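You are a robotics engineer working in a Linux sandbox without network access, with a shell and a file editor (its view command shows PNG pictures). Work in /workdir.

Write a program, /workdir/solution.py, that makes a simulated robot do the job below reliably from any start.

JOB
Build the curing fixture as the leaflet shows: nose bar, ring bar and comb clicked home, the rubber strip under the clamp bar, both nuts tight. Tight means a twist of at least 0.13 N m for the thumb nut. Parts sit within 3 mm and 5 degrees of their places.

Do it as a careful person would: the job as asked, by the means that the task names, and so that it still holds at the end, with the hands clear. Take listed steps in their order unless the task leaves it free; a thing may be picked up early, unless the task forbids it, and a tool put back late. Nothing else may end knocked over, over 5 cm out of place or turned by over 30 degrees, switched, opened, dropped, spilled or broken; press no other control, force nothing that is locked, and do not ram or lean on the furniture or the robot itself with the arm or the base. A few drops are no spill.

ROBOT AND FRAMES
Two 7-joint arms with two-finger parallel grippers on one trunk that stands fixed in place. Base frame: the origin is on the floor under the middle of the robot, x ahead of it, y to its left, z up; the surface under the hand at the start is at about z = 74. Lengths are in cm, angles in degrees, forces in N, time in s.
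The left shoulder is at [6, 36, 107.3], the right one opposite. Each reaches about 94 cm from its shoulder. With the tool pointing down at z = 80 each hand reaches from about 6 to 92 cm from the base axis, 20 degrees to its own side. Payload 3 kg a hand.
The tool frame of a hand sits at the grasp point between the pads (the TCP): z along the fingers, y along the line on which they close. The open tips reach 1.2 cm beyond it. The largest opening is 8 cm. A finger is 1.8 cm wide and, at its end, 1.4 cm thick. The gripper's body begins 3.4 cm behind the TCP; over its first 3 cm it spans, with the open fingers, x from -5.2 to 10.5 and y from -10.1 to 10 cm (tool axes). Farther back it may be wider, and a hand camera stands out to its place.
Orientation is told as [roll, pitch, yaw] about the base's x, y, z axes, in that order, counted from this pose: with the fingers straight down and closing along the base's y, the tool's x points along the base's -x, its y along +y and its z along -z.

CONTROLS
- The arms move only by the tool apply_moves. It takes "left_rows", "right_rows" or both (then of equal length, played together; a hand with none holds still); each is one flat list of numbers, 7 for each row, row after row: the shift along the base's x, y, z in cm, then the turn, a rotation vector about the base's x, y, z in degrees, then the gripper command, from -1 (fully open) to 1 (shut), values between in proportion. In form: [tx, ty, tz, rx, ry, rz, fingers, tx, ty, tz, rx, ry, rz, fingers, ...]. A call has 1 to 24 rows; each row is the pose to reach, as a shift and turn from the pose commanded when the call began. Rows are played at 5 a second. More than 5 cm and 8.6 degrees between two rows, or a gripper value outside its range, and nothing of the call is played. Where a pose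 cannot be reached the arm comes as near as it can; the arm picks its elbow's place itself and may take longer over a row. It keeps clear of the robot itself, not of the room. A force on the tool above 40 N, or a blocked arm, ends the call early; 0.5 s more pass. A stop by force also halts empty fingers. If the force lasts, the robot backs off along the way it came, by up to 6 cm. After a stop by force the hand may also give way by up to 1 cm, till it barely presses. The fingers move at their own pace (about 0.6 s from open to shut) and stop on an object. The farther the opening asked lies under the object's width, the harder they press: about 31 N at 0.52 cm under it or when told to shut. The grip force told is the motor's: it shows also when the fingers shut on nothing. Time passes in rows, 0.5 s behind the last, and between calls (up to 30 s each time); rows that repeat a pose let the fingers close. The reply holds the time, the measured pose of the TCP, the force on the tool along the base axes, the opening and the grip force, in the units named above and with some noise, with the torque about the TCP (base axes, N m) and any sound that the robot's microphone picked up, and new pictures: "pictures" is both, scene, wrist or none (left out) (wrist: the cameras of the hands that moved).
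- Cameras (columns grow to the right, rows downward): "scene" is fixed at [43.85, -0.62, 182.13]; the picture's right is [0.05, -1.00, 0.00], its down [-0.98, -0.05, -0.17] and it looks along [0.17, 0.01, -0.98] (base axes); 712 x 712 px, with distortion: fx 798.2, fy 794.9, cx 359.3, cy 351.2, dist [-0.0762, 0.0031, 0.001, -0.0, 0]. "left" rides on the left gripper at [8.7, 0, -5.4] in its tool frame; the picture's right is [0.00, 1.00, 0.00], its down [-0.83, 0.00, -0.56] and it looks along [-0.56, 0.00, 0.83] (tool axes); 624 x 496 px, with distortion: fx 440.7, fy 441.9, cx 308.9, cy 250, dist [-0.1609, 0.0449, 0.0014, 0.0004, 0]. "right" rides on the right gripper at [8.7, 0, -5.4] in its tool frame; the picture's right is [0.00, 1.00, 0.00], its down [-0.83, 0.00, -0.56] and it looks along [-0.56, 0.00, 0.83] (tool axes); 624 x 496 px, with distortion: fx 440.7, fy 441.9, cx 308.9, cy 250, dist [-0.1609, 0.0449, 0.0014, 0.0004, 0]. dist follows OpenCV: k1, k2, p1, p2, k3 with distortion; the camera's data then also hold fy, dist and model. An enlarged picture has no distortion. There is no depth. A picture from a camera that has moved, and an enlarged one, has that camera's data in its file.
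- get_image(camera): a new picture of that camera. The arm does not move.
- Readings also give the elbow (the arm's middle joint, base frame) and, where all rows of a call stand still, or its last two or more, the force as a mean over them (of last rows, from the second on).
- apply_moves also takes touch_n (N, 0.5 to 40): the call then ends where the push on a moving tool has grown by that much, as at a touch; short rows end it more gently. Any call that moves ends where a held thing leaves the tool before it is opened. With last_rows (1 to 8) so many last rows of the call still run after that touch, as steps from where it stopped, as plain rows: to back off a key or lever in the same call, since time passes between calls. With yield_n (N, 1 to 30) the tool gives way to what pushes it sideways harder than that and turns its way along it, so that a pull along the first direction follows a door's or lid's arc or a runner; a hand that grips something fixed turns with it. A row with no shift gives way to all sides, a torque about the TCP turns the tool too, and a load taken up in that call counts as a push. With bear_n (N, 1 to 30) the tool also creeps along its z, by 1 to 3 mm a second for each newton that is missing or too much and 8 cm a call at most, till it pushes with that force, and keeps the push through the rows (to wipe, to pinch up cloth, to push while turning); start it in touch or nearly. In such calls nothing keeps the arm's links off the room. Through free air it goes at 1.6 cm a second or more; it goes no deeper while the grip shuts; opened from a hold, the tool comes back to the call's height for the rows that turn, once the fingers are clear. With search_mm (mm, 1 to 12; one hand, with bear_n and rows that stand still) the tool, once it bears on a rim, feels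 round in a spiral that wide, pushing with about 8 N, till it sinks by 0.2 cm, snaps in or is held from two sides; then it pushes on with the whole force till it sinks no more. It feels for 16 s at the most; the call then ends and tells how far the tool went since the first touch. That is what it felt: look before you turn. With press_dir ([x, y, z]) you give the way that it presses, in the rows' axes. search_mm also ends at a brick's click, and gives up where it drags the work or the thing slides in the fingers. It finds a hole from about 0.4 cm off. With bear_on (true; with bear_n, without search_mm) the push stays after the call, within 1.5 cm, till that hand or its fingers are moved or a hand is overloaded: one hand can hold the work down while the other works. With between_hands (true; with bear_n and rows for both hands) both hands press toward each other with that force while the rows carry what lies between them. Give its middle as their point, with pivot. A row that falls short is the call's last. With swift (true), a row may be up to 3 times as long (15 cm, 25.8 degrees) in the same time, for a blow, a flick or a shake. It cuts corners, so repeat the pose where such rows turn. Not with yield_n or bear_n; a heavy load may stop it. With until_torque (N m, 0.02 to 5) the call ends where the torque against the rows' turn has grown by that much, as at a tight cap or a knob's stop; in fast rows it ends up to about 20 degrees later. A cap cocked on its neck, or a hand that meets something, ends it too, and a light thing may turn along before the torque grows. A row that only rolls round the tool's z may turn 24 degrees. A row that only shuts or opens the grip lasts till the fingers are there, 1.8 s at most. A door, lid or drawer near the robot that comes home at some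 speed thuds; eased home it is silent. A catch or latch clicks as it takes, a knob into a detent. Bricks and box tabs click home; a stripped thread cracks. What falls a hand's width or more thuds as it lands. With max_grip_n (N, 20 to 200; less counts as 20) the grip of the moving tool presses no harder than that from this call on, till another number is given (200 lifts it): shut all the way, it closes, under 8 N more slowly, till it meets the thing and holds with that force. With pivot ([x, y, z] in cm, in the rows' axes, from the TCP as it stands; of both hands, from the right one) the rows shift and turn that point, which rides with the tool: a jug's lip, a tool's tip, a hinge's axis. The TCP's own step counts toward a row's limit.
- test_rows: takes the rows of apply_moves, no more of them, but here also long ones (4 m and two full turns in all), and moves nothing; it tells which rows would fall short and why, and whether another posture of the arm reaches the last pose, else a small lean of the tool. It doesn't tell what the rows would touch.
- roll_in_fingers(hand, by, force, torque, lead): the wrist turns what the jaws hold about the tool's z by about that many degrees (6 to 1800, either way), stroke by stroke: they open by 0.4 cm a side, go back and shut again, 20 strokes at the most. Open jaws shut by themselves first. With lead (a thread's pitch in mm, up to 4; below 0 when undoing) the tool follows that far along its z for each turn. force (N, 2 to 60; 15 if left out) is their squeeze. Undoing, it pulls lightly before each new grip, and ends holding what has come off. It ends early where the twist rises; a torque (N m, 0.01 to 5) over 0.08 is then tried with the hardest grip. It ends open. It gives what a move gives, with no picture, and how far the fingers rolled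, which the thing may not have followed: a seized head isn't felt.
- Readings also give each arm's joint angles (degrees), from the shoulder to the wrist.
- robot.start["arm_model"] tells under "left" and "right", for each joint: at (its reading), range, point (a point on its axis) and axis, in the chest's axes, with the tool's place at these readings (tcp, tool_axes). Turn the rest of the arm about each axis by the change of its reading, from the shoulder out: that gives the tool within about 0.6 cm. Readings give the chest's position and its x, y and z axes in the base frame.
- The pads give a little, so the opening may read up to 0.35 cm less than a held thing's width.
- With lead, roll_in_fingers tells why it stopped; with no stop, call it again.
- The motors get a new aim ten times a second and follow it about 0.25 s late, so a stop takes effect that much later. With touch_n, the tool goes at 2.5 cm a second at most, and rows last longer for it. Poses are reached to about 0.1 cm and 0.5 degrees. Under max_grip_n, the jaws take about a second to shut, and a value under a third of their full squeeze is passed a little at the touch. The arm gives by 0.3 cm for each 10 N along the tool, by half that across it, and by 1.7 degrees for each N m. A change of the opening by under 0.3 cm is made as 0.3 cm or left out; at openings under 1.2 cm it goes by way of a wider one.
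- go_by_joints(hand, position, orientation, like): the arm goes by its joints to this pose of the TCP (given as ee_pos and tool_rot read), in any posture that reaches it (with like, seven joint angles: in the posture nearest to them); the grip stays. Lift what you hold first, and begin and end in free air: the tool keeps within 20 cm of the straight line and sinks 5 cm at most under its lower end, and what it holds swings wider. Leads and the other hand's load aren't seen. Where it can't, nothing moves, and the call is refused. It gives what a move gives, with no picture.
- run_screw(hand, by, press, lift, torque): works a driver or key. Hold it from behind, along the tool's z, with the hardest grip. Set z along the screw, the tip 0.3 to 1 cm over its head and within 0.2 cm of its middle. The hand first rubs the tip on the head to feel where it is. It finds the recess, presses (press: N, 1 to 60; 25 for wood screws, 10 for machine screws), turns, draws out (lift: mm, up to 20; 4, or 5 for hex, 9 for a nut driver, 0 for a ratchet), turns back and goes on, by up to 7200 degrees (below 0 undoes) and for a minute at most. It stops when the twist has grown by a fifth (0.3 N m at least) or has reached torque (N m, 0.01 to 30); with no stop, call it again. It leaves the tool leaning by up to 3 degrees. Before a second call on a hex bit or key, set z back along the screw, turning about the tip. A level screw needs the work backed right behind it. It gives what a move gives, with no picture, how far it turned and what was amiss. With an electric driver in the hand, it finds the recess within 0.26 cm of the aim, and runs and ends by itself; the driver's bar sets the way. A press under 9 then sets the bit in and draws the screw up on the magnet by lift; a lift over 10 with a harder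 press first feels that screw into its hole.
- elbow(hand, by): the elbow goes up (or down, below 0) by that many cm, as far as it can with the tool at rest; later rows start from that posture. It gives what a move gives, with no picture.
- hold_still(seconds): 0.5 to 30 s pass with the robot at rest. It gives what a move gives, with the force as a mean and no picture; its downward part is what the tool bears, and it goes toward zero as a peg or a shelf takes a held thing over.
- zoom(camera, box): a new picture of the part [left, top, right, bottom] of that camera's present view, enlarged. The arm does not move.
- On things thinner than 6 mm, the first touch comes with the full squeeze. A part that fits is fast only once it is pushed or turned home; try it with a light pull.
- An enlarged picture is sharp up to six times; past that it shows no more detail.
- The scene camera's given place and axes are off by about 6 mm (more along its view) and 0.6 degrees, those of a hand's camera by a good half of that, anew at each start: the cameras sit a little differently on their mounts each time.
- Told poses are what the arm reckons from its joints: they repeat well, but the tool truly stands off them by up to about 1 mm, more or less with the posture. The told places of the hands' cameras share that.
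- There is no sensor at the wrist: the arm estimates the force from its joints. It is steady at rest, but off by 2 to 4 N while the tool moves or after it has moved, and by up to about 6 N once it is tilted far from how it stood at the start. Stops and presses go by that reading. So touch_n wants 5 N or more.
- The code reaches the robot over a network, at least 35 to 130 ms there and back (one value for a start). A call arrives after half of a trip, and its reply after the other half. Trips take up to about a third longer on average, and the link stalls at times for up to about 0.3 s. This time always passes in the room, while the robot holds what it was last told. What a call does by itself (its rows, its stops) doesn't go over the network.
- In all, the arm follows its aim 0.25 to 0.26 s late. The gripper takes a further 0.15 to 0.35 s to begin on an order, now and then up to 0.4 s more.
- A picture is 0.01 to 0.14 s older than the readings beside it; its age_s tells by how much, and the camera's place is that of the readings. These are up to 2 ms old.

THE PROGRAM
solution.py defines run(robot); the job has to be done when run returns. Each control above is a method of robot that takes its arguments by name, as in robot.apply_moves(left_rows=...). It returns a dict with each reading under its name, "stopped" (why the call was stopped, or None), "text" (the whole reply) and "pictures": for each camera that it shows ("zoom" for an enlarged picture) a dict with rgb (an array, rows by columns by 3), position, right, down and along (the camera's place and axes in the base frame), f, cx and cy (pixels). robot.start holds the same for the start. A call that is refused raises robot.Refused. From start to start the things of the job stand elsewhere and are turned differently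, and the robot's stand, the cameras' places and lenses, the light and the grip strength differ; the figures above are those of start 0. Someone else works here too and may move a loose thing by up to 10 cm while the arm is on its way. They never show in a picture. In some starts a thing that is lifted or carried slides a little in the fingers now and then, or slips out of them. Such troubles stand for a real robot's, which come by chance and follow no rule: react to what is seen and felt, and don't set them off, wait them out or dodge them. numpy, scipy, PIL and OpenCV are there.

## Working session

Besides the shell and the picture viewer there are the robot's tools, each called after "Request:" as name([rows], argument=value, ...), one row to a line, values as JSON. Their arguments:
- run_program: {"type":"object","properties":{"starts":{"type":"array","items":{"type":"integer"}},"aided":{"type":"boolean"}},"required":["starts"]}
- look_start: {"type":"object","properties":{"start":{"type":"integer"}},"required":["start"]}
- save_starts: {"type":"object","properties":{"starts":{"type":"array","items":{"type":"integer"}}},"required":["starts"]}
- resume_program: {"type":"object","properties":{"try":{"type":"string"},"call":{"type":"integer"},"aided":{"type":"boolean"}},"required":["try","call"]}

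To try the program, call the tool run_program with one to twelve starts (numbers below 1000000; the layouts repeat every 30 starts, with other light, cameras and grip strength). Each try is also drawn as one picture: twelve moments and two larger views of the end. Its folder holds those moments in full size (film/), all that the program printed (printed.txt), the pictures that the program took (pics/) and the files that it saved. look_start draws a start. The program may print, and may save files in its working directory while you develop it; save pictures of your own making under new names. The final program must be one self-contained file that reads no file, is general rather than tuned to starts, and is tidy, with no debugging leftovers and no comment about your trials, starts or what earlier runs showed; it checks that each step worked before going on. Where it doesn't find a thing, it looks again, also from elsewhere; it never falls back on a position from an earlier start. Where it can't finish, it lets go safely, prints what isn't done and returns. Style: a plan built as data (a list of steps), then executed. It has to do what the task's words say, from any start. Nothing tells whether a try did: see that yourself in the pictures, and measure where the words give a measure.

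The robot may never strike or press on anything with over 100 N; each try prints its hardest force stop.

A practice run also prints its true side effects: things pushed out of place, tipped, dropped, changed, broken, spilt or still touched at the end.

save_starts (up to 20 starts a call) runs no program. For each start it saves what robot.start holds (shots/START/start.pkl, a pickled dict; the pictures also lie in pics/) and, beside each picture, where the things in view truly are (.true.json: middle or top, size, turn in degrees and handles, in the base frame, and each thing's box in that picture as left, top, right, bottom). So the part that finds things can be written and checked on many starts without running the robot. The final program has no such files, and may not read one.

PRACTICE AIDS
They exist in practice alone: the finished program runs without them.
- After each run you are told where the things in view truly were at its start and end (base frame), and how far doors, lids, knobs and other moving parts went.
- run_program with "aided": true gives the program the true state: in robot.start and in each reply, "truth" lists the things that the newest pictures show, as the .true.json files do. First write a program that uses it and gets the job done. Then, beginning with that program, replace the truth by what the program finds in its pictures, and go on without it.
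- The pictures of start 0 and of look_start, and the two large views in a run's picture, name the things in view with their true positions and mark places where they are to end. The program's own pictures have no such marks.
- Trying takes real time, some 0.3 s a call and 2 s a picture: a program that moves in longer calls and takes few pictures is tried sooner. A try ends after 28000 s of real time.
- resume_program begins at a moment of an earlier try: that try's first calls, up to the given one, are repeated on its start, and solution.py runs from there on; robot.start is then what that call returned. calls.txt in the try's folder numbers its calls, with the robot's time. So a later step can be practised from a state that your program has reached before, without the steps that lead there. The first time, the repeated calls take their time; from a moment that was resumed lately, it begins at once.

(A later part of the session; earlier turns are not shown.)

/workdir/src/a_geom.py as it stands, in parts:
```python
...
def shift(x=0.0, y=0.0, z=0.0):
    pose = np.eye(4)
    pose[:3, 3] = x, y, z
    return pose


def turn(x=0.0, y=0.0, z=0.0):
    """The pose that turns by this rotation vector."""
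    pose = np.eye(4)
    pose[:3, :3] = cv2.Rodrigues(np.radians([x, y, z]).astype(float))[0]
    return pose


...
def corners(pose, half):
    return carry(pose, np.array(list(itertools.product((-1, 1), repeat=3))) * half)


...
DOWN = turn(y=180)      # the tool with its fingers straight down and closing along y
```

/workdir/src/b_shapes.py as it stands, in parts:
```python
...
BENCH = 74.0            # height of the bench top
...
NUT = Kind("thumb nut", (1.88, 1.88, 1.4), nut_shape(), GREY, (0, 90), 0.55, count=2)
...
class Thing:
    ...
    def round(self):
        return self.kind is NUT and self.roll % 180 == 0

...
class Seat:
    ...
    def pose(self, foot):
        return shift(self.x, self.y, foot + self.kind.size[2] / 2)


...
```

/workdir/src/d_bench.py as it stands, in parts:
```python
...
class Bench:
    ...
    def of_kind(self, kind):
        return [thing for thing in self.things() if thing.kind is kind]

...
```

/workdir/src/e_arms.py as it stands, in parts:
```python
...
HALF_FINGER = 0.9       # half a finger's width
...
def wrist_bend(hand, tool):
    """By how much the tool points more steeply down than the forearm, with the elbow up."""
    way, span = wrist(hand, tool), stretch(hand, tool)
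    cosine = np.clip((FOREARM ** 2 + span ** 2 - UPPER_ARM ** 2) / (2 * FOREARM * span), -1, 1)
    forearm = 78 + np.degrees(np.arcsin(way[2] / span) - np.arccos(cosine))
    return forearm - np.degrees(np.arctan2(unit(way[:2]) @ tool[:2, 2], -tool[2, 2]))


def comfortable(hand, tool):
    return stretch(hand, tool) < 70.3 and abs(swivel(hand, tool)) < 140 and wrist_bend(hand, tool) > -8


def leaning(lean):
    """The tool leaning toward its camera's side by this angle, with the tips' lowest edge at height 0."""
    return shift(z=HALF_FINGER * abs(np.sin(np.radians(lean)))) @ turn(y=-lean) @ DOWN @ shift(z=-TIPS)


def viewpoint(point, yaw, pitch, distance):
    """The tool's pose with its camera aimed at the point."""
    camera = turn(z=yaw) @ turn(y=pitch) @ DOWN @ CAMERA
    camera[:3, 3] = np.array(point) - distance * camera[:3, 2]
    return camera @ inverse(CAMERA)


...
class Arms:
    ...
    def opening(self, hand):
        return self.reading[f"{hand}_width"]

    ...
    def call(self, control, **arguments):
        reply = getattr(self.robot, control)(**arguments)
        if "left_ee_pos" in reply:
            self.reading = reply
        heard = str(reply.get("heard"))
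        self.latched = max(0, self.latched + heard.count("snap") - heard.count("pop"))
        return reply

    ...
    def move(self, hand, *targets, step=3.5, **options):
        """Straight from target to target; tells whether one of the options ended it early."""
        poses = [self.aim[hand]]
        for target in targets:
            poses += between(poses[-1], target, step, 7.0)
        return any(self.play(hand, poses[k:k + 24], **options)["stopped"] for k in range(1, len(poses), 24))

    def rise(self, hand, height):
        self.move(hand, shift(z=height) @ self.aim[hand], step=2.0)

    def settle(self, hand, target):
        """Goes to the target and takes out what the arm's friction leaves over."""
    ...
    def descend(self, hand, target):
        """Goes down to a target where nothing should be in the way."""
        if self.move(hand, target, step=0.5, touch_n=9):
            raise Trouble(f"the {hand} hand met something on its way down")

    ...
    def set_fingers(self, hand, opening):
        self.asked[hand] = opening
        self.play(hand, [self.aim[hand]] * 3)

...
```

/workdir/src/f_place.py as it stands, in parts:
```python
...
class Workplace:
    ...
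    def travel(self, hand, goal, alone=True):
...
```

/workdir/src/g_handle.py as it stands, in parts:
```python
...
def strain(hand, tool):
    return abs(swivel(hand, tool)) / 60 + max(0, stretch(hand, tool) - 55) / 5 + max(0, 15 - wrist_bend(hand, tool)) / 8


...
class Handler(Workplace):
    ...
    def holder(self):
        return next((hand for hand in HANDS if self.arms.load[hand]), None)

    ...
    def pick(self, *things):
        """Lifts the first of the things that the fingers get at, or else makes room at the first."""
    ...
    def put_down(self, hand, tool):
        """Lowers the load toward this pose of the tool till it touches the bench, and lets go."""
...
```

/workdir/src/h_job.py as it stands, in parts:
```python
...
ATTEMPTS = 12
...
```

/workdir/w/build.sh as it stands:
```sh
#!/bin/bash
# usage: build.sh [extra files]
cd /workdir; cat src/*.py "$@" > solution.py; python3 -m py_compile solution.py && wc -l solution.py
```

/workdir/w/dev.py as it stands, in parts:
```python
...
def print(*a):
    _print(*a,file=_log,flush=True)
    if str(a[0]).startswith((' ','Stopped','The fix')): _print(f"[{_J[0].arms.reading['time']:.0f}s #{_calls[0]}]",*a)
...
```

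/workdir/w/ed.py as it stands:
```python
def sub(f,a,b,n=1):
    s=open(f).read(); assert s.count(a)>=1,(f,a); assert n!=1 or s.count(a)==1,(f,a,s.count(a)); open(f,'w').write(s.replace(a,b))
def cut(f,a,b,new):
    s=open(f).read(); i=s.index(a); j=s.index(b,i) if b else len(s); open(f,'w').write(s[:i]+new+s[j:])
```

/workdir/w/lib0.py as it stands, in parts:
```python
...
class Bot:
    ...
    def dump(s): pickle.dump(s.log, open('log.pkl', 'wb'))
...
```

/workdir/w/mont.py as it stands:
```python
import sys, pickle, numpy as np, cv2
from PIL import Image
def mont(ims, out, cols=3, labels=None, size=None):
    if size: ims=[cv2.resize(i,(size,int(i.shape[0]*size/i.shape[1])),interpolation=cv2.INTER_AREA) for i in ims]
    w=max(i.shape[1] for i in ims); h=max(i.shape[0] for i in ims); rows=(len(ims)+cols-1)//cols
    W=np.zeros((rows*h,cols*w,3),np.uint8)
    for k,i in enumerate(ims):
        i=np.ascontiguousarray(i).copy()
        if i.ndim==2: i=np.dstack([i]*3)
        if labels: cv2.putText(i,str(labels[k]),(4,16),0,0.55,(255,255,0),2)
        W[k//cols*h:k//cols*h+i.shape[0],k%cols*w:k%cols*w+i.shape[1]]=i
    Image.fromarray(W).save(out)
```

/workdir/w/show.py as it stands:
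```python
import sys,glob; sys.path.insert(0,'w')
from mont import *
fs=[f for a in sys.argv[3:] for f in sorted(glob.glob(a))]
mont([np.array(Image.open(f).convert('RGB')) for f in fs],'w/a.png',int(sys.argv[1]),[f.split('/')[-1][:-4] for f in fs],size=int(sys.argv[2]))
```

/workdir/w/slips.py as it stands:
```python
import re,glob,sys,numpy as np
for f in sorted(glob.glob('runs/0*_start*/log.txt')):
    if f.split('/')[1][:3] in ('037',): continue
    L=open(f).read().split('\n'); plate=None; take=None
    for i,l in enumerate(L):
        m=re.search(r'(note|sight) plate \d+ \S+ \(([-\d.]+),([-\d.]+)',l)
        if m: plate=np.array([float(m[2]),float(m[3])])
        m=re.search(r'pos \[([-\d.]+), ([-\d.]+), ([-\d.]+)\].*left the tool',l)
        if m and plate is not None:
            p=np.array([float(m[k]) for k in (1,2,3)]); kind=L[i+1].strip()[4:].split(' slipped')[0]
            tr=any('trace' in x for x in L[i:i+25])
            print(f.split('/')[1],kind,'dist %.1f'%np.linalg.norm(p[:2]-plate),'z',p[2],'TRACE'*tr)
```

View /workdir/w/a.png

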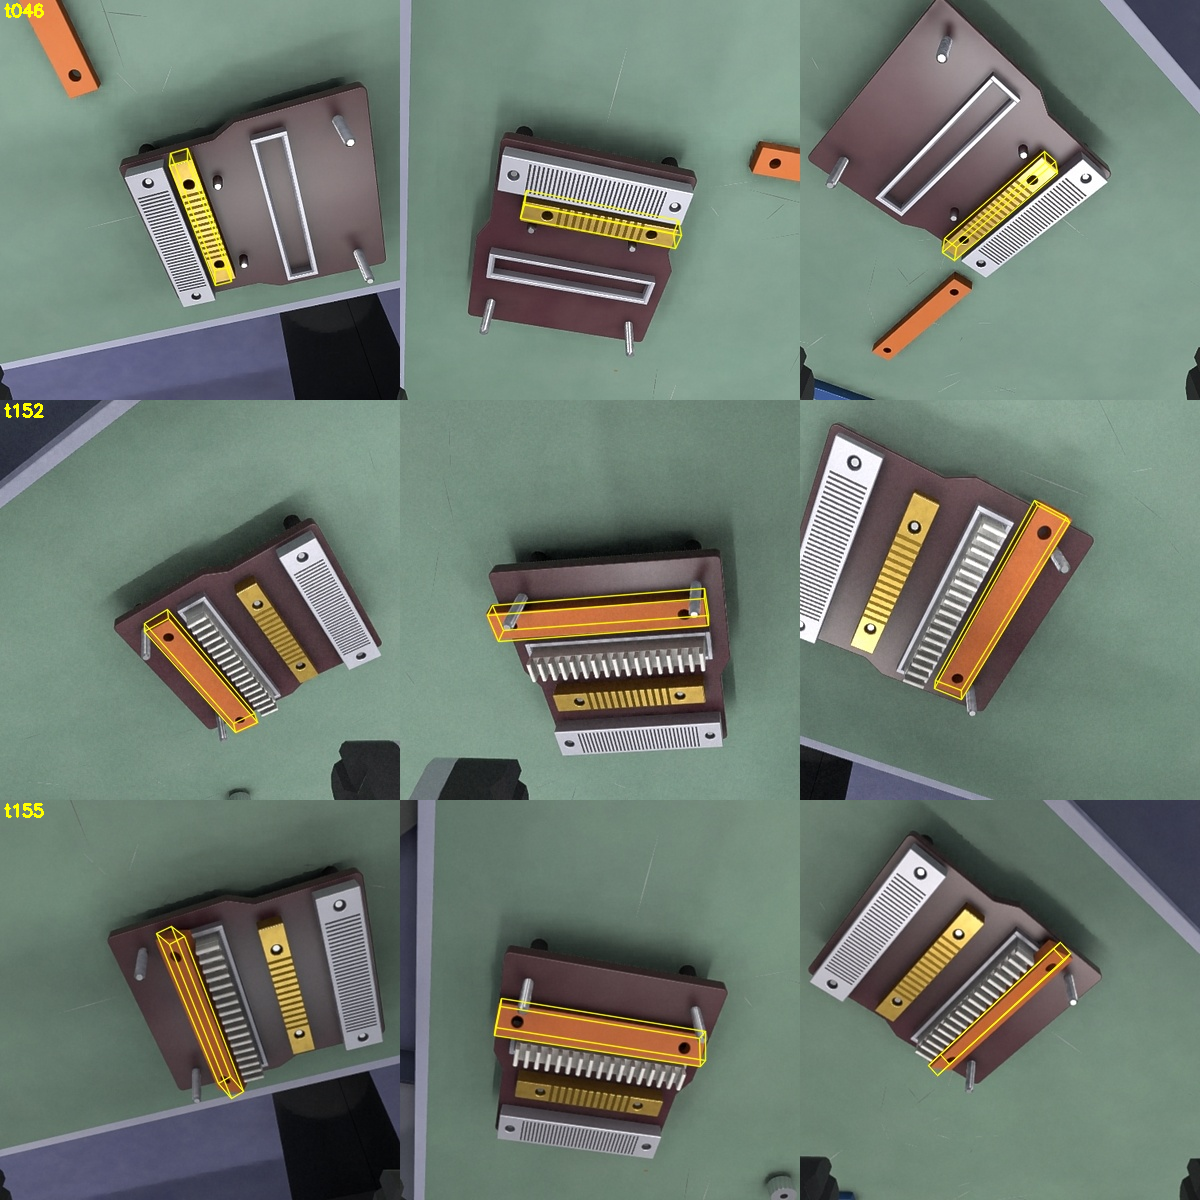

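```bash
cd /workdir; python3 w/slips.py > /tmp/s.txt; wc -l /tmp/s.txt; awk '{for(i=1;i<=NF;i++) if($i=="dist" && $(i+1)<13) print}' /tmp/s.txt; cut -d' ' -f1 /tmp/s.txt | sort -u | wc -l
```

```text
29 /tmp/s.txt
022_start0 nose bar dist 8.1 z 82.16 
022_start8 ring bar dist 1.6 z 79.49 
031_start71 plate dist 1.4 z 80.55 
033_start101 plate dist 8.6 z 80.56 
033_start110 comb dist 10.9 z 87.38 
033_start77 plate dist 1.4 z 80.49 
033_start77 thumb nut dist 10.1 z 78.26 
034_start138 plate dist 6.7 z 80.61 
14
```

```bash
cd /workdir; grep -n -A3 "CHAOS drops thumb" runs/037_start172/log.txt runs/037_start166/log.txt | cut -c1-160; grep -n "thumb nut" runs/037_start172/log.txt | sed -n 8,60p | cut -c1-150 | grep -v "^.*trace thumb nut 0.0"
```

```text
runs/037_start172/log.txt:213: CHAOS drops thumb nut back 1.5 (-3.53,-3.35,5.76 h-41.8)
runs/037_start172/log.txt-214-  the thumb nut slipped out of the left hand
runs/037_start172/log.txt-215-  [905s #520] note thumb nut 0 0.00 (51.09,7.71,74.70 h-41.1) False
runs/037_start172/log.txt-216-  [910s #522] look_over 48 4
--
runs/037_start172/log.txt:235: CHAOS drops thumb nut back 2.2 (-5.57,-2.89,5.91 h48.2)
runs/037_start172/log.txt-236-  the thumb nut slipped out of the right hand
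runs/037_start172/log.txt-237-  [1025s #571] note thumb nut 0 0.00 (53.03,7.38,74.70 h49.1) False
runs/037_start172/log.txt-238-  [1030s #573] look_over 48 4
--
runs/037_start166/log.txt:199: CHAOS drops thumb nut back 1.1 (-3.47,-5.44,5.80 h-11.8)
runs/037_start166/log.txt-200-  the thumb nut slipped out of the right hand
runs/037_start166/log.txt-201-  [733s #421] note thumb nut 0 0.00 (43.35,-4.95,74.70 h164.8) False
runs/037_start166/log.txt-202-  [741s #424] look_over 47 0
--
runs/037_start166/log.txt:213: CHAOS drops thumb nut back 1.6 (-3.05,-5.79,5.76 h-11.8)
runs/037_start166/log.txt-214-  the thumb nut slipped out of the right hand
runs/037_start166/log.txt-215-  [791s #451] note thumb nut 0 0.00 (43.77,-5.24,74.70 h164.4) False
runs/037_start166/log.txt-216-  [799s #454] look_over 47 0
215:  [905s #520] note thumb nut 0 0.00 (51.09,7.71,74.70 h-41.1) False
219:  [919s #527] seat thumb nut foot None [0.85]
221:  [922s #529] seat thumb nut foot None [0.2]
223:  [944s #538] note thumb nut 90 0.46 (51.04,7.28,78.62 h94.6) True
224: trace thumb nut 0.46 90 (51.04,7.28,78.62 h94.6) tilt [ 0.   -0.41] t051
225:  [944s #538] approach thumb nut FALLEN right [  0.    -0.52   1.91   7.37   7.37 -89.78] open 3.28 -84 50.2
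230:  [995s #558] note thumb nut 90 0.43 (51.15,7.30,78.17 h70.7) True
231: trace thumb nut 0.43 90 (51.15,7.30,78.17 h70.7) tilt [ 0.   -0.35] t052
232:  [995s #558] approach thumb nut  right [ 0.    0.    1.05  0.   -0.   40.  ] open 3.28 8 56.2
233:  [1010s #561] sight thumb nut 0 0.99 (60.13,-2.08,74.70 h85.0) moved [-0.11  0.03 -0.  ] o053
234:  [1017s #566] take right thumb nut w 1.68 pose [-0.05  0.07 -1.01  0.    0.   -0.  ] seen-pose [ 0.01  0.   -0.01 -0.01 -0.26  0.  ] True [0.98] 
235: CHAOS drops thumb nut back 2.2 (-5.57,-2.89,5.91 h48.2)
236:  the thumb nut slipped out of the right hand
237:  [1025s #571] note thumb nut 0 0.00 (53.03,7.38,74.70 h49.1) False
240:  [1034s #577] note thumb nut 0 0.71 (55.48,7.45,74.70 h-180.0) True
241:  [1034s #577] approach thumb nut  left [  0.     0.     1.55   0.    -0.   180.  ] open 3.28 75 49.4
242:  [1040s #579] sight thumb nut 0 0.85 (55.47,7.30,74.70 h0.0) moved [-0.02 -0.14  0.  ] o054
246:  [1059s #591] note thumb nut 0 0.69 (55.51,7.50,74.70 h90.0) True
247:  [1059s #591] approach thumb nut  left [   0.      0.      1.05   -0.     -0.   -100.  ] open 3.28 65 49.5
248:  [1066s #593] sight thumb nut 0 0.83 (55.54,7.39,74.70 h-10.0) moved [ 0.05 -0.1   0.  ] o055
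249:  [1072s #598] take left thumb nut w 1.71 pose [-0.09 -0.05 -1.02 -0.    0.   -0.  ] seen-pose [-0.02 -0.    0.01  0.02 -0.24 -0.  ] False [0.28] 
250:  [1074s #599] put_down left thumb nut (63.60,14.00,75.72 h120.0)
251:  [1084s #604] note thumb nut 0 0.00 (63.49,14.01,74.70 h-60.1) False
253:  [1089s #609] note thumb nut 0 0.75 (63.55,14.01,74.70 h0.0) True
254:  [1089s #610] approach thumb nut  left [  0.     0.     1.05  -0.    -0.   -60.  ] open 3.28 6 53.9
255:  [1095s #612] sight thumb nut 0 0.80 (63.56,14.04,74.70 h-60.0) moved [-0.02  0.03  0.  ] o056
256:  [1101s #617] take left thumb nut w 1.71 pose [-0.06 -0.08 -1.01 -0.    0.    0.  ] seen-pose [ 0.01 -0.01  0.    0.04  0.05  0.  ] True [0.62] r
257:  [1108s #622] load thumb nut False [0.48, 0.49] corr [ 0.08 -0.1   0.01  0.07 -0.15 -0.05] o057
258:  the thumb nut has slid in the fingers
261:  [1117s #627] put_down left thumb nut (54.00,22.00,75.70 h120.0)
263:  [1134s #632] note thumb nut 0 0.00 (53.90,21.95,74.70 h-59.9) False
265:  [1138s #636] note thumb nut 0 0.83 (54.08,22.01,74.70 h90.0) True
266:  [1138s #636] approach thumb nut  left [   0.      0.      1.05   -0.     -0.   -160.  ] open 3.28 -9 42.7
267:  [1144s #638] sight thumb nut 0 0.82 (54.15,22.06,74.70 h-70.0) moved [-0.02  0.09 -0.  ] o058
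268:  [1152s #645] take left thumb nut w 1.76 pose [-0.02  0.01 -1.07 -0.    0.    0.  ] seen-pose [-0.02  0.    0.01 -0.01 -0.04 -0.  ] False [0.42] 
269:  [1154s #646] put_down left thumb nut (54.00,22.00,75.77 h120.0)
270:  [1162s #651] note thumb nut 0 0.00 (53.93,21.98,74.70 h-60.0) False
272:  [1166s #655] note thumb nut 0 0.80 (53.94,22.00,74.70 h90.0) True
273:  [1166s #655] approach thumb nut  left [   0.      0.      1.05   -0.     -0.   -160.  ] open 3.28 -9 42.5
274:  [1172s #657] sight thumb nut 0 0.81 (54.03,22.03,74.70 h-70.0) moved [0.  0.1 0. ] o059
275:  [1179s #663] take left thumb nut w 1.76 pose [-0.04  0.02 -1.03  0.   -0.   -0.  ] seen-pose [ 0.03  0.   -0.04 -0.01  0.51 -0.  ] True [0.52] r
276:  [1186s #668] load thumb nut True [0.33, 0.68] corr [ 0.17 -0.09 -0.23 -0.07  0.1  -0.08] o060
278:  [1189s #672] load thumb nut True [0.38, 0.69] corr [-0.02  0.03 -0.01 -0.01  0.16 -0.01] o062
283:  [1196s #676] note thumb nut 0 0.00 (51.69,9.03,78.79 h19.4) False
285:  [1199s #679] seat thumb nut foot None [0.39]
287:  [1201s #681] seat thumb nut foot None [0.69]
289:  [1223s #690] note thumb nut 90 0.28 (51.75,9.15,78.70 h89.3) True
290: trace thumb nut 0.28 90 (51.75,9.15,78.70 h89.3) tilt [ 0.   -0.05] t066
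291: push thumb nut ('thumb nut', array([5.97, 0.6 ]), 'left', '(51.15,7.30,78.17 h70.7)', '(57.12,7.90,78.17 h70.7)')
292:  [1223s #690] approach thumb nut FALLEN left [  0.25  11.73   5.48  38.58 -36.62 115.26] open 0.0 -88 39.6
294:  [1277s #710] note thumb nut 90 0.33 (51.11,7.05,78.03 h90.9) True
295: trace thumb nut 0.33 90 (51.11,7.05,78.03 h90.9) tilt [ 0.   -0.01] t067
296:  [1277s #710] approach thumb nut FALLEN left [  0.    -0.4    1.68  14.09 -14.09  89.2 ] open 3.28 -105 49.7
```

```bash
cd /workdir; python3 w/show.py 4 330 runs/037_start172/o05[5-8]*.jpg runs/037_start172/o06[0-5]*.jpg; cp w/a.png w/b.png; python3 w/show.py 1 1200 runs/037_start172/t051.jpg runs/037_start172/t066.jpg runs/037_start172/t127.jpg runs/037_start172/t128.jpg; sed -n 213,234p runs/037_start172/log.txt | cut -c1-200
```

```text
 CHAOS drops thumb nut back 1.5 (-3.53,-3.35,5.76 h-41.8)
  the thumb nut slipped out of the left hand
  [905s #520] note thumb nut 0 0.00 (51.09,7.71,74.70 h-41.1) False
  [910s #522] look_over 48 4
  [914s #525] note plate 0 0.83 (47.56,4.49,76.70 h-179.1) True
  [919s #527] sight plate 0 0.85 (47.56,4.30,76.70 h-179.0) moved [0.   0.19 0.09] o049
  [919s #527] seat thumb nut foot None [0.85]
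  [922s #529] sight plate 0 0.84 (47.59,4.34,76.70 h-179.1) moved [-0.02 -0.04  0.08] o050
  [922s #529] seat thumb nut foot None [0.2]
  [922s #529] look_over 51 8
  [944s #538] note thumb nut 90 0.46 (51.04,7.28,78.62 h94.6) True
 trace thumb nut 0.46 90 (51.04,7.28,78.62 h94.6) tilt [ 0.   -0.41] t051
  [944s #538] approach thumb nut FALLEN right [  0.    -0.52   1.91   7.37   7.37 -89.78] open 3.28 -84 50.2
  the right hand shut to 0.0 cm on a part of 1.9 cm
  [969s #546] look_over 48 4
  [972s #549] note plate 0 0.80 (47.56,4.49,76.70 h-179.1) True
  [972s #549] look_over 51 7
  [995s #558] note thumb nut 90 0.43 (51.15,7.30,78.17 h70.7) True
 trace thumb nut 0.43 90 (51.15,7.30,78.17 h70.7) tilt [ 0.   -0.35] t052
  [995s #558] approach thumb nut  right [ 0.    0.    1.05  0.   -0.   40.  ] open 3.28 8 56.2
  [1010s #561] sight thumb nut 0 0.99 (60.13,-2.08,74.70 h85.0) moved [-0.11  0.03 -0.  ] o053
  [1017s #566] take right thumb nut w 1.68 pose [-0.05  0.07 -1.01  0.    0.   -0.  ] seen-pose [ 0.01  0.   -0.01 -0.01 -0.26  0.  ] True [0.98] roll 0 stripes 0.0
```

View /workdir/w/b.png

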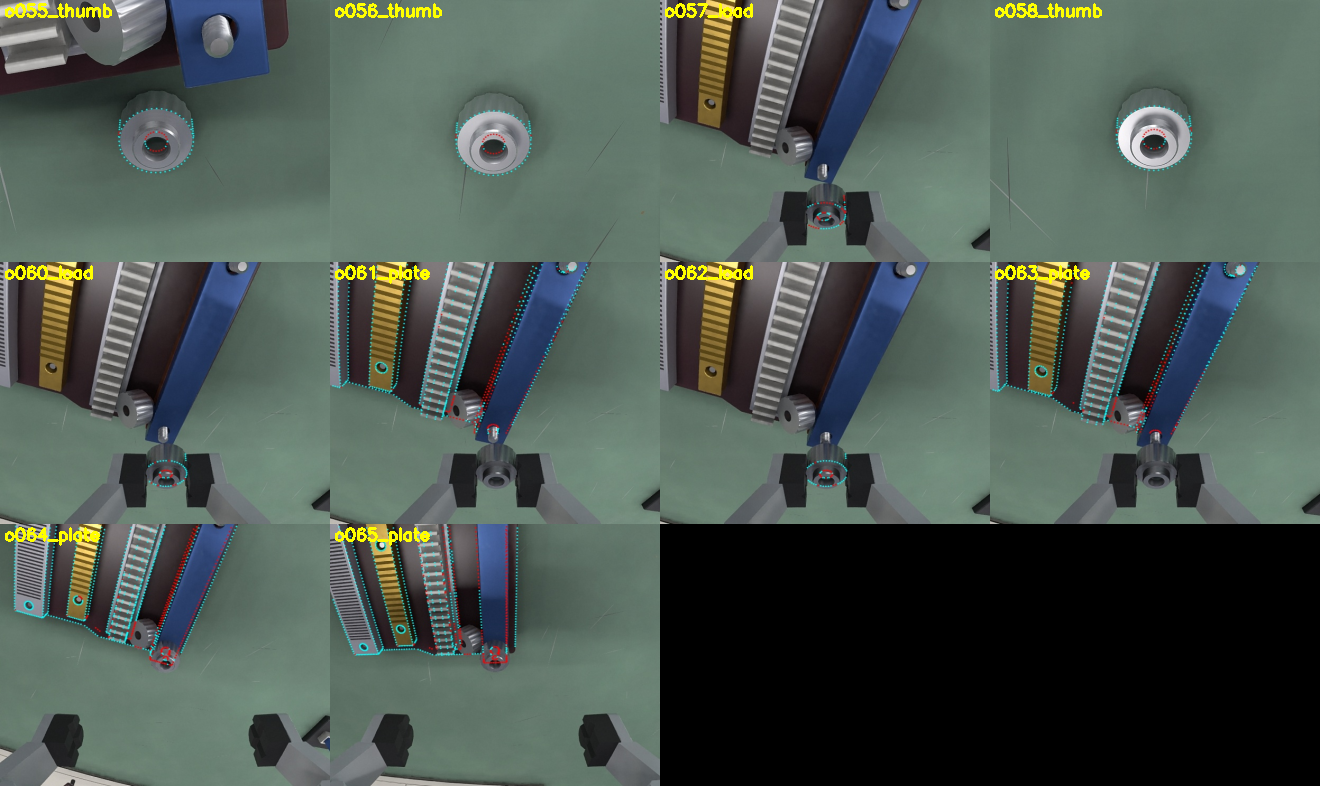

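View /workdir/w/a.png

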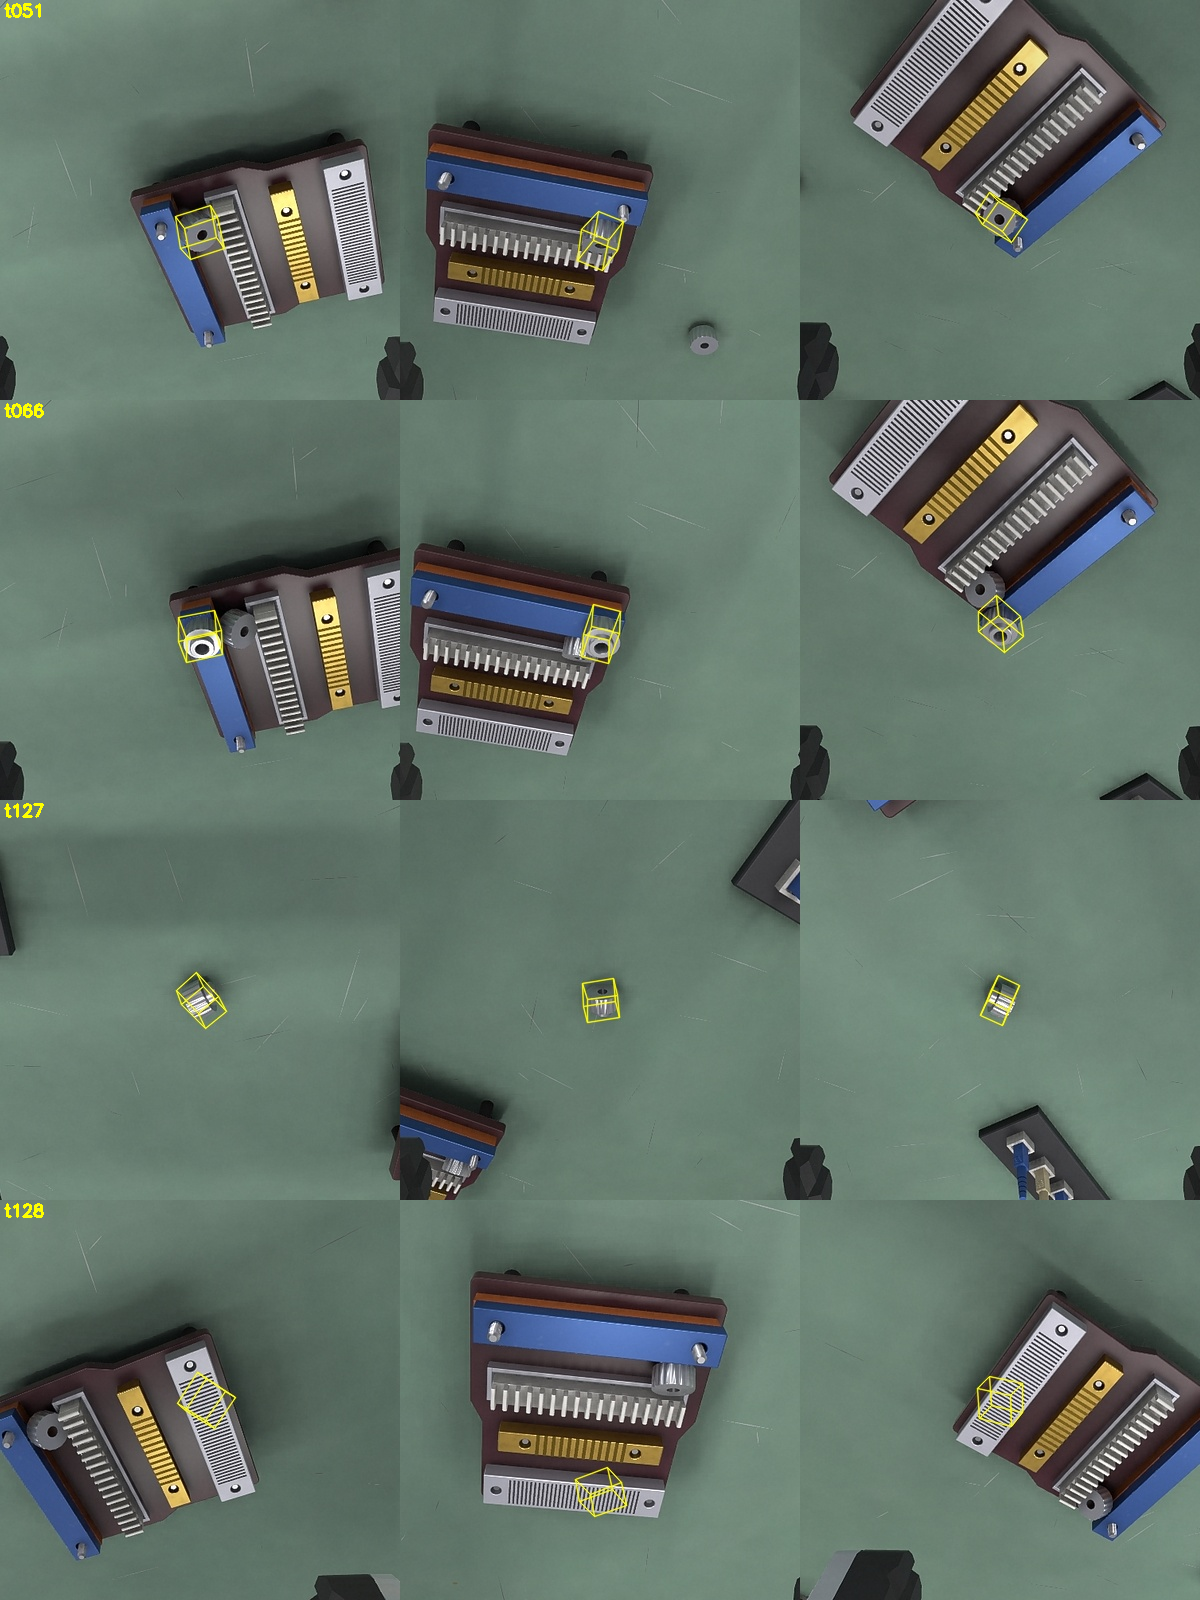

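```bash
cd /workdir; cat w/resume_t.py w/x_lean.py; grep -n "step ended" runs/036_start154/log.txt | head -5; grep -E "site|note" runs/036_start154/log.txt | head -14; python3 - <<'E'
import json
print([t for t in json.load(open('/workdir/shots/0/pics/000_scene.true.json'))['things'] if 'nut' in t['name']][:1])
E
```

```text
# ---- development only: resume
_J0=Job.__init__
def _resume(self,robot):
    _J0(self,robot); d=pickle.load(open(STATE,'rb')); b,a=self.bench,self.arms; n=MAP_SIZE[0]*MAP_SIZE[1]
    b.seen=np.unpackbits(d['seen'])[:n].reshape(MAP_SIZE).astype(bool); b.bare=np.unpackbits(d['bare'])[:n].reshape(MAP_SIZE).astype(bool); b.own_tint=d['own']
    b.mounted+=[SEATS[k] for k in d['mounted']]; K={k.name:k for k in KINDS}
    for name,pose,roll,sure in d['things']:
        t=Thing(K[name],pose,roll,sure=sure,mounted=b.mounted if name=='plate' else [])
        if name=='plate': b.plate=t
        else: b.parts.append(t)
    a.mount,a.asked,a.latched,a.aim,self.site=d['mount'],d['asked'],d['latched'],d['aim'],d['site']; _calls[0]=d['calls']
    robot.start['pictures']=d['pics']
Job.__init__=_resume
STATE='/workdir/runs/031_start71/state0406.pkl'
def _exp(self):
    arms,plate=self.arms,self.plate()
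    def J(tag,h): _print(tag,h,arms.reading[h+'_joint angles'],arms.reading[h+'_elbow'],'miss',np.round(difference(arms.pose(h),arms.aim[h]),2))
    def reset(h):
        J('parked',h); p=arms.reading
        r=arms.call('go_by_joints',hand=h,position=list(PARKED[h][:3,3]),orientation=[0,0,0],like=[0,-5,0,124,0,60,0]); arms.aim[h]=arms.pose(h); J('reset %.1fs'%(r['time']-p['time']),h)
    for lean in (20,12):
      for seat in NUT_SEATS:
        for h in HANDS: self.park(h); reset(h)
        nut = seat.pose(seat.foot)
        rest = shift(-0.7 * seat.x, NOSE_SEAT.y, NOSE_SEAT.foot + NOSE_BAR.size[2])
        yaw = np.degrees(np.arctan2(*(rest - nut)[1::-1, 3]))
        grip = nut @ grip_pose(Thing(NUT, np.eye(4)), yaw)
        press = rest @ turn(z=yaw + 180) @ leaning(lean)
        hand = "left" if (plate.pose @ (nut - rest))[1, 3] > 0 else "right"
        helper = other(hand)
        arms.asked[hand], arms.asked[helper] = 8.0, 0.0
        try:
            self.travel(hand, plate.pose @ shift(z=4) @ grip); J('over',hand)
            self.travel(helper, plate.pose @ shift(z=4) @ press, alone=False); J('lean %d'%lean,helper)
            arms.move(helper, plate.pose @ shift(z=.5) @ press, step=1.0); J('down',helper)
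            arms.move(hand, plate.pose @ shift(z=.5) @ grip, step=1.0); J('down',hand)
            for a in (-22,26,0):
                g=plate.pose @ shift(z=.5) @ grip@turn(z=a); t=arms.call('test_rows',**arms.rows(hand,between(arms.aim[hand],g,1,7)))['text']
                arms.move(hand,g); _print(a,np.round(difference(arms.pose(hand),g),2),t[:150])
            arms.look(hand); arms.call('get_image',camera='scene')
        except Trouble as e: _print('TROUBLE',e)
        arms.rise(hand,5); arms.rise(helper,5); self.park(helper)
PLAN=[('exp',_exp)]
17:  [31s #25] step ended 
27:  [50s #39] step ended 
30:  [71s #49] step ended 
33:  [98s #60] step ended 
48:  [128s #85] step ended 
  [9s #9] note clamp bar 0 0.97 (65.18,-9.67,74.40 h160.8) True
  [9s #10] note thumb nut 0 0.90 (62.96,-17.66,74.70 h90.0) True
  [9s #11] note rubber strip 0 0.78 (74.97,0.07,74.40 h166.6) True
  [9s #12] note ring bar 0 0.97 (77.90,-20.03,74.45 h138.3) True
  [17s #16] note plate 0 0.88 (56.60,3.43,76.70 h-145.1) True
  [22s #19] note nose bar 0 0.97 (55.34,-17.34,74.45 h73.9) True
  [22s #20] note comb 90 0.96 (61.67,-32.76,74.55 h12.7) True
  [22s #21] note thumb nut 0 0.90 (67.00,-21.43,74.70 h180.0) True
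  [31s #25] site (48.20,0.40,76.70 h0.0) []
  [49s #38] note plate 0 0.00 (48.19,0.34,76.70 h179.7) True
  [50s #39] site (48.20,0.40,76.70 h0.0) []
  [125s #82] note nose bar 0 0.00 (48.42,-4.47,77.29 h-0.4) False
  [160s #109] note ring bar 0 0.00 (55.80,-14.96,74.45 h-120.7) True
  [185s #133] note ring bar 0 0.00 (48.46,-1.24,77.35 h179.8) False
[{'name': 'thumb nut', 'centre': [77.1, -1.9, 74.7], 'size': [1.9, 1.9, 1.4], 'yaw': 120.0, 'tilt': 0, 'foot_top_z': [74.0, 75.4], 'box': [378, 243, 391, 258]}]
```

```bash
cd /workdir; cat > w/x_nut.py <<'E'
STATE='/workdir/runs/036_start154/state0060.pkl'
def _exp(self):
    arms=self.arms; h='right'; R=np.random.default_rng(1)
    nut=min(self.bench.of_kind(NUT),key=lambda t:t.pose[0,3]); self.pick(nut); h=self.holder()
    self.put_down(h,shift(62,6,BENCH+.55)@turn(z=0)@leaning(0)); p=np.array([62,6,74.7]); n=[0]
    def look(tag,views=((0,44),(0,20),(80,20))):
        nonlocal p
        for yaw,d in views:
            arms.asked[h]=8.0
            self.travel(h,viewpoint((*p[:2],BENCH),yaw,10 if d>30 else 0,d) if d>30 else shift(*p[:2],BENCH+9.5)@turn(z=yaw)@DOWN)
            v=arms.look(h,corners(shift(*p),np.array([2.6,2.6,2.4]))); n[0]+=1
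            t=min([t for t in arms.call('get_image',camera=h)['truth'] if 'nut' in t['name']],key=lambda t:np.linalg.norm(t['centre']-p)) if d>30 else t
            p=np.array(t['centre']); pickle.dump(dict(view=dict(v.__dict__,_smooth={}),truth=t,tag=tag),open(f'n{n[0]:03d}.pkl','wb')); cv2.imwrite(f'n{n[0]:03d}.jpg',v.rgb[...,::-1])
        print(' ',tag,t['centre'],'tilt',t['tilt'],'yaw',t['yaw'],t['foot_top_z'],n[0]); return t
    def flip(a,b,yaw):
        corner=lambda lean: shift(x=HALF_FINGER*np.cos(np.radians(lean))*np.sign(lean))@leaning(lean)
        tool=shift(*p[:2],BENCH+.15)@turn(z=yaw)@corner(a)
        arms.asked[h]=3.3; self.travel(h,tool@shift(z=-3)); arms.descend(h,tool); arms.settle(h,tool); arms.set_fingers(h,0); w=arms.opening(h); arms.rise(h,2.5)
        tool=shift(*p[:2],BENCH)@turn(z=yaw)@leaning(b)
        arms.move(h,shift(z=2.5)@tool); arms.look(h,corners(tool@shift(z=.5),np.array([2,2,2])))
        s=arms.move(h,shift(z=-.1)@tool,step=.3,touch_n=8); print('  flip w',w,arms.opening(h),s,(arms.pose(h)-tool)[2,3]); arms.set_fingers(h,3.3); arms.rise(h,4)
    look('start')
    for k in range(8):
        flip(-46,24,0); look('flip')
    for k in range(8):
        tool=shift(*p[:2],BENCH+.25)@turn(z=R.uniform(-60,30))@leaning(0)
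        arms.asked[h]=4; self.travel(h,shift(z=3)@tool); arms.descend(h,tool); arms.set_fingers(h,0); arms.rise(h,2)
        arms.move(h,shift(62,6,BENCH+R.uniform(3,6))@leaning(R.uniform(-45,25))); arms.set_fingers(h,4); arms.rise(h,3); p=np.array([62,6,74.7]); look('drop',((0,44),(0,20)))
PLAN=[('exp',_exp)]
E
w/build.sh w/dev.py w/resume_t.py w/x_nut.py
```

```text
2086 solution.py
```

Request:
resume_program(try="036_start154", call=60, aided=true)

```text
start 154: the program ran to its end; ended at 606 s after 316 calls; force stops 0; side effects: none; picture: runs/038_start154/film.png
truly, at the start (base frame, cm): fixture plate middle [56.5, 3.5, 76.6], turned -145.0 degrees; rubber strip middle [74.8, 0.3, 74.4], turned -13.0 degrees; clamp bar middle [65.0, -9.4, 74.4], turned -19.0 degrees; slotted nose bar middle [55.3, -17.3, 74.4], turned -106.0 degrees; brass ring bar middle [77.6, -19.7, 74.4], turned -42.0 degrees; cord comb middle [61.6, -32.6, 74.5], turned 13.0 degrees; thumb nut middle [62.8, -17.4, 74.7], turned -87.0 degrees; thumb nut middle [66.9, -21.4, 74.7], turned 100.0 degrees; blue connector middle [69.0, 33.0, 77.2], turned -90.0 degrees; beige connector middle [69.0, 36.2, 77.2], turned -90.0 degrees; leaflet middle [93.3, -13.1, 87.3], turned -92.0 degrees; blue connector middle [69.0, 39.4, 77.2], turned -90.0 degrees; teal connector middle [69.0, 42.6, 77.2], turned -90.0 degrees; connector rack middle [69.0, 41.0, 74.8], turned -90.0 degrees
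truly, at the end (base frame, cm): fixture plate middle [48.4, 0.3, 76.6], turned 180.0 degrees; rubber strip middle [74.8, 0.3, 74.4], turned -13.0 degrees; clamp bar middle [65.0, -9.4, 74.4], turned -19.0 degrees; slotted nose bar middle [55.3, -17.3, 74.4], turned -106.0 degrees; brass ring bar middle [77.6, -19.7, 74.4], turned -42.0 degrees; cord comb middle [61.6, -32.6, 74.5], turned 13.0 degrees; thumb nut middle [61.9, 6.0, 74.7], turned 143.0 degrees; thumb nut middle [66.9, -21.4, 74.7], turned 100.0 degrees; beige connector middle [69.0, 36.2, 77.2], turned -90.0 degrees; blue connector middle [69.0, 39.4, 77.2], turned -90.0 degrees; blue connector middle [69.0, 33.0, 77.2], turned -90.0 degrees; teal connector middle [69.0, 42.6, 77.2], turned -90.0 degrees; connector rack middle [69.0, 41.0, 74.8], turned -90.0 degrees; holder knob middle [78.5, 45.0, 75.4], turned -90.0 degrees
[130s #82]   start [62.0, 6.0, 74.7] tilt 0 yaw -157.0 [74.0, 75.4] 3
[135s #85]   the right hand does not get where it was sent
[170s #108]   start [61.8, 6.0, 74.7] tilt 0 yaw -98.0 [74.0, 75.4] 3
[177s #111]   the left hand does not get where it was sent
[212s #134]   start [61.9, 6.0, 74.7] tilt 0 yaw -38.0 [74.0, 75.4] 3
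[218s #137]   the left hand does not get where it was sent
[253s #159]   start [61.9, 6.0, 74.7] tilt 0 yaw 23.0 [74.0, 75.4] 3
[259s #162]   the left hand does not get where it was sent
[295s #184]   start [61.9, 6.0, 74.7] tilt 0 yaw 83.0 [74.0, 75.4] 3
[301s #187]   the left hand does not get where it was sent
[338s #211]   start [61.9, 6.0, 74.7] tilt 0 yaw 143.0 [74.0, 75.4] 3
[344s #214]   the left hand does not get where it was sent
[381s #238]   start [61.9, 5.9, 74.7] tilt 0 yaw -157.0 [74.0, 75.4] 3
[388s #241]   the left hand does not get where it was sent
[424s #264]   start [62.0, 5.9, 74.7] tilt 0 yaw -97.0 [74.0, 75.4] 3
[431s #267]   the left hand does not get where it was sent
[466s #290]   start [62.0, 6.0, 74.7] tilt 0 yaw -37.0 [74.0, 75.4] 3
[472s #293]   the left hand does not get where it was sent
[509s #317]   start [62.0, 6.0, 74.7] tilt 0 yaw 23.0 [74.0, 75.4] 3
[515s #320]   the left hand does not get where it was sent
[553s #345]   start [61.9, 6.0, 74.7] tilt 0 yaw 82.0 [74.0, 75.4] 3
[559s #348]   the left hand does not get where it was sent
[595s #371]   start [61.9, 6.0, 74.7] tilt 0 yaw 143.0 [74.0, 75.4] 3
[601s #374]   the left hand does not get where it was sent
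[606s #376] Stopped: the left hand does not get where it was sent. Not done: exp
```

```bash
cd /workdir; python3 - <<'E'
import sys; sys.path.insert(0,'w')
from ed import *
f='w/x_nut.py'
s=open(f).read().replace('62,6,','65,16,').replace("h=self.holder()\n    self.put_down(h,shift(65,16,BENCH+.55)@turn(z=0)@leaning(0));","h=self.holder(); ATTEMPTS=1\n    self.put_down(h,shift(65,16,BENCH+.55)@turn(z=40)@leaning(0)); h='left';").replace("flip(-46,24,0)","flip(-46,24,-110)").replace("(80,20)","(-100,20)").replace("@leaning(R.uniform(-45,25))","@turn(z=-110)@leaning(R.uniform(-45,25))").replace("R.uniform(-60,30)","R.uniform(-120,-30)")
open(f,'w').write(s+"ATTEMPTS=1\n")
E
cd w; cat > t.py <<'E'
from lib import *
for yaw in range(-200,20,20):
    print(yaw,[ (comfortable('left',t:=shift(65,16,74.2)@turn(z=yaw)@leaning(l)),round(strain('left',t),1),round(wrist_bend('left',t))) for l in (-46,24)])
E
python3 t.py; cd ..; w/build.sh w/dev.py w/resume_t.py w/x_nut.py
```

```text
-200 [(np.False_, np.float64(9.4), -42), (np.True_, np.float64(4.0), 69)]
-180 [(np.False_, np.float64(8.5), -37), (np.True_, np.float64(3.6), 67)]
-160 [(np.False_, np.float64(6.6), -25), (np.True_, np.float64(3.0), 62)]
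-140 [(np.True_, np.float64(3.4), -2), (np.True_, np.float64(2.2), 53)]
-120 [(np.True_, np.float64(0.9), 28), (np.True_, np.float64(1.4), 41)]
-100 [(np.True_, np.float64(1.6), 56), (np.True_, np.float64(0.6), 27)]
-80 [(np.True_, np.float64(2.2), 77), (np.True_, np.float64(0.4), 14)]
-60 [(np.True_, np.float64(2.9), 94), (np.True_, np.float64(1.6), 2)]
-40 [(np.False_, np.float64(3.7), 109), (np.True_, np.float64(2.9), -5)]
-20 [(np.False_, np.float64(4.3), 115), (np.False_, np.float64(3.6), -8)]
0 [(np.False_, np.float64(4.4), 112), (np.True_, np.float64(3.7), -6)]
2087 solution.py
```

Request:
resume_program(try="036_start154", call=60, aided=true)

```text
start 154: the program ran to its end; ended at 252 s after 98 calls; force stops 1, the hardest at 40 N; side effects: none; picture: runs/039_start154/film.png
truly, at the start (base frame, cm): fixture plate middle [56.5, 3.5, 76.6], turned -145.0 degrees; rubber strip middle [74.8, 0.3, 74.4], turned -13.0 degrees; clamp bar middle [65.0, -9.4, 74.4], turned -19.0 degrees; slotted nose bar middle [55.3, -17.3, 74.4], turned -106.0 degrees; brass ring bar middle [77.6, -19.7, 74.4], turned -42.0 degrees; cord comb middle [61.6, -32.6, 74.5], turned 13.0 degrees; thumb nut middle [62.8, -17.4, 74.7], turned -87.0 degrees; thumb nut middle [66.9, -21.4, 74.7], turned 100.0 degrees; blue connector middle [69.0, 33.0, 77.2], turned -90.0 degrees; beige connector middle [69.0, 36.2, 77.2], turned -90.0 degrees; leaflet middle [93.3, -13.1, 87.3], turned -92.0 degrees; blue connector middle [69.0, 39.4, 77.2], turned -90.0 degrees; teal connector middle [69.0, 42.6, 77.2], turned -90.0 degrees; connector rack middle [69.0, 41.0, 74.8], turned -90.0 degrees
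truly, at the end (base frame, cm): fixture plate middle [48.4, 0.3, 76.6], turned 180.0 degrees; rubber strip middle [74.8, 0.3, 74.4], turned -13.0 degrees; clamp bar middle [65.0, -9.4, 74.4], turned -19.0 degrees; slotted nose bar middle [55.3, -17.3, 74.4], turned -106.0 degrees; brass ring bar middle [77.6, -19.7, 74.4], turned -42.0 degrees; cord comb middle [61.6, -32.6, 74.5], turned 13.0 degrees; thumb nut middle [64.8, 16.5, 74.7], turned -125.0 degrees; thumb nut middle [66.9, -21.4, 74.7], turned 100.0 degrees; beige connector middle [69.0, 36.2, 77.2], turned -90.0 degrees; blue connector middle [69.0, 39.4, 77.2], turned -90.0 degrees; blue connector middle [69.0, 33.0, 77.2], turned -90.0 degrees; teal connector middle [69.0, 42.6, 77.2], turned -90.0 degrees; beige connector middle [69.0, 45.8, 77.2], turned -90.0 degrees; connector rack middle [69.0, 41.0, 74.8], turned -90.0 degrees; teal connector middle [69.0, 49.0, 77.2], turned -90.0 degrees; holder knob middle [78.5, 45.0, 75.4], turned -90.0 degrees
[132s #81]   start [64.9, 16.0, 74.7] tilt 0 yaw -117.0 [74.0, 75.4] 3
[146s #90]   flip w 1.8 1.8 True 0.1076824720606453
[163s #101]   flip [64.7, 16.1, 74.9] tilt 90 yaw 164.0 [73.6, 76.1] 6
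[177s #110]   flip w 1.7 1.7 False 0.03768247206065212
[194s #121]   flip [64.8, 16.3, 74.7] tilt 180 yaw 92.0 [74.0, 75.4] 9
[210s #132]   flip w 1.67 1.67 True 0.15768247206065666
[227s #143]   flip [64.8, 16.4, 74.9] tilt 90 yaw 160.0 [73.6, 76.1] 12
[243s #154]   flip w 1.7 1.7 False 0.04768247206065723
[244s #155]   the left arm was stopped: stopped in row 1 (left hand): the force on the tool passed its limit at 40 N (the readings are from after the stop); the commanded pose is now the measured one
[252s #158] Stopped: the left arm was stopped: stopped in row 1 (left hand): the force on the tool passed its limit at 40 N (the readings are from after the stop); the commanded pose is now the measured one. Not done: exp
```

```bash
cd /workdir; python3 w/show.py 4 330 runs/039_start154/n0*.jpg; ls runs/039_start154/pics | tail -32 | tr '\n' ' '
```

```text
111_zoom.json 111_zoom.png 119_zoom.json 119_zoom.png 120_left.json 120_left.png 122_zoom.json 122_zoom.png 126_zoom.json 126_zoom.png 135_zoom.json 135_zoom.png 142_zoom.json 142_zoom.png 143_left.json 143_left.png 145_zoom.json 145_zoom.png 149_zoom.json 149_zoom.png 160_zoom.json 160_zoom.png 167_zoom.json 167_zoom.png 168_left.json 168_left.png 170_zoom.json 170_zoom.png 173_zoom.json 173_zoom.png 184_zoom.json 184_zoom.png 
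```

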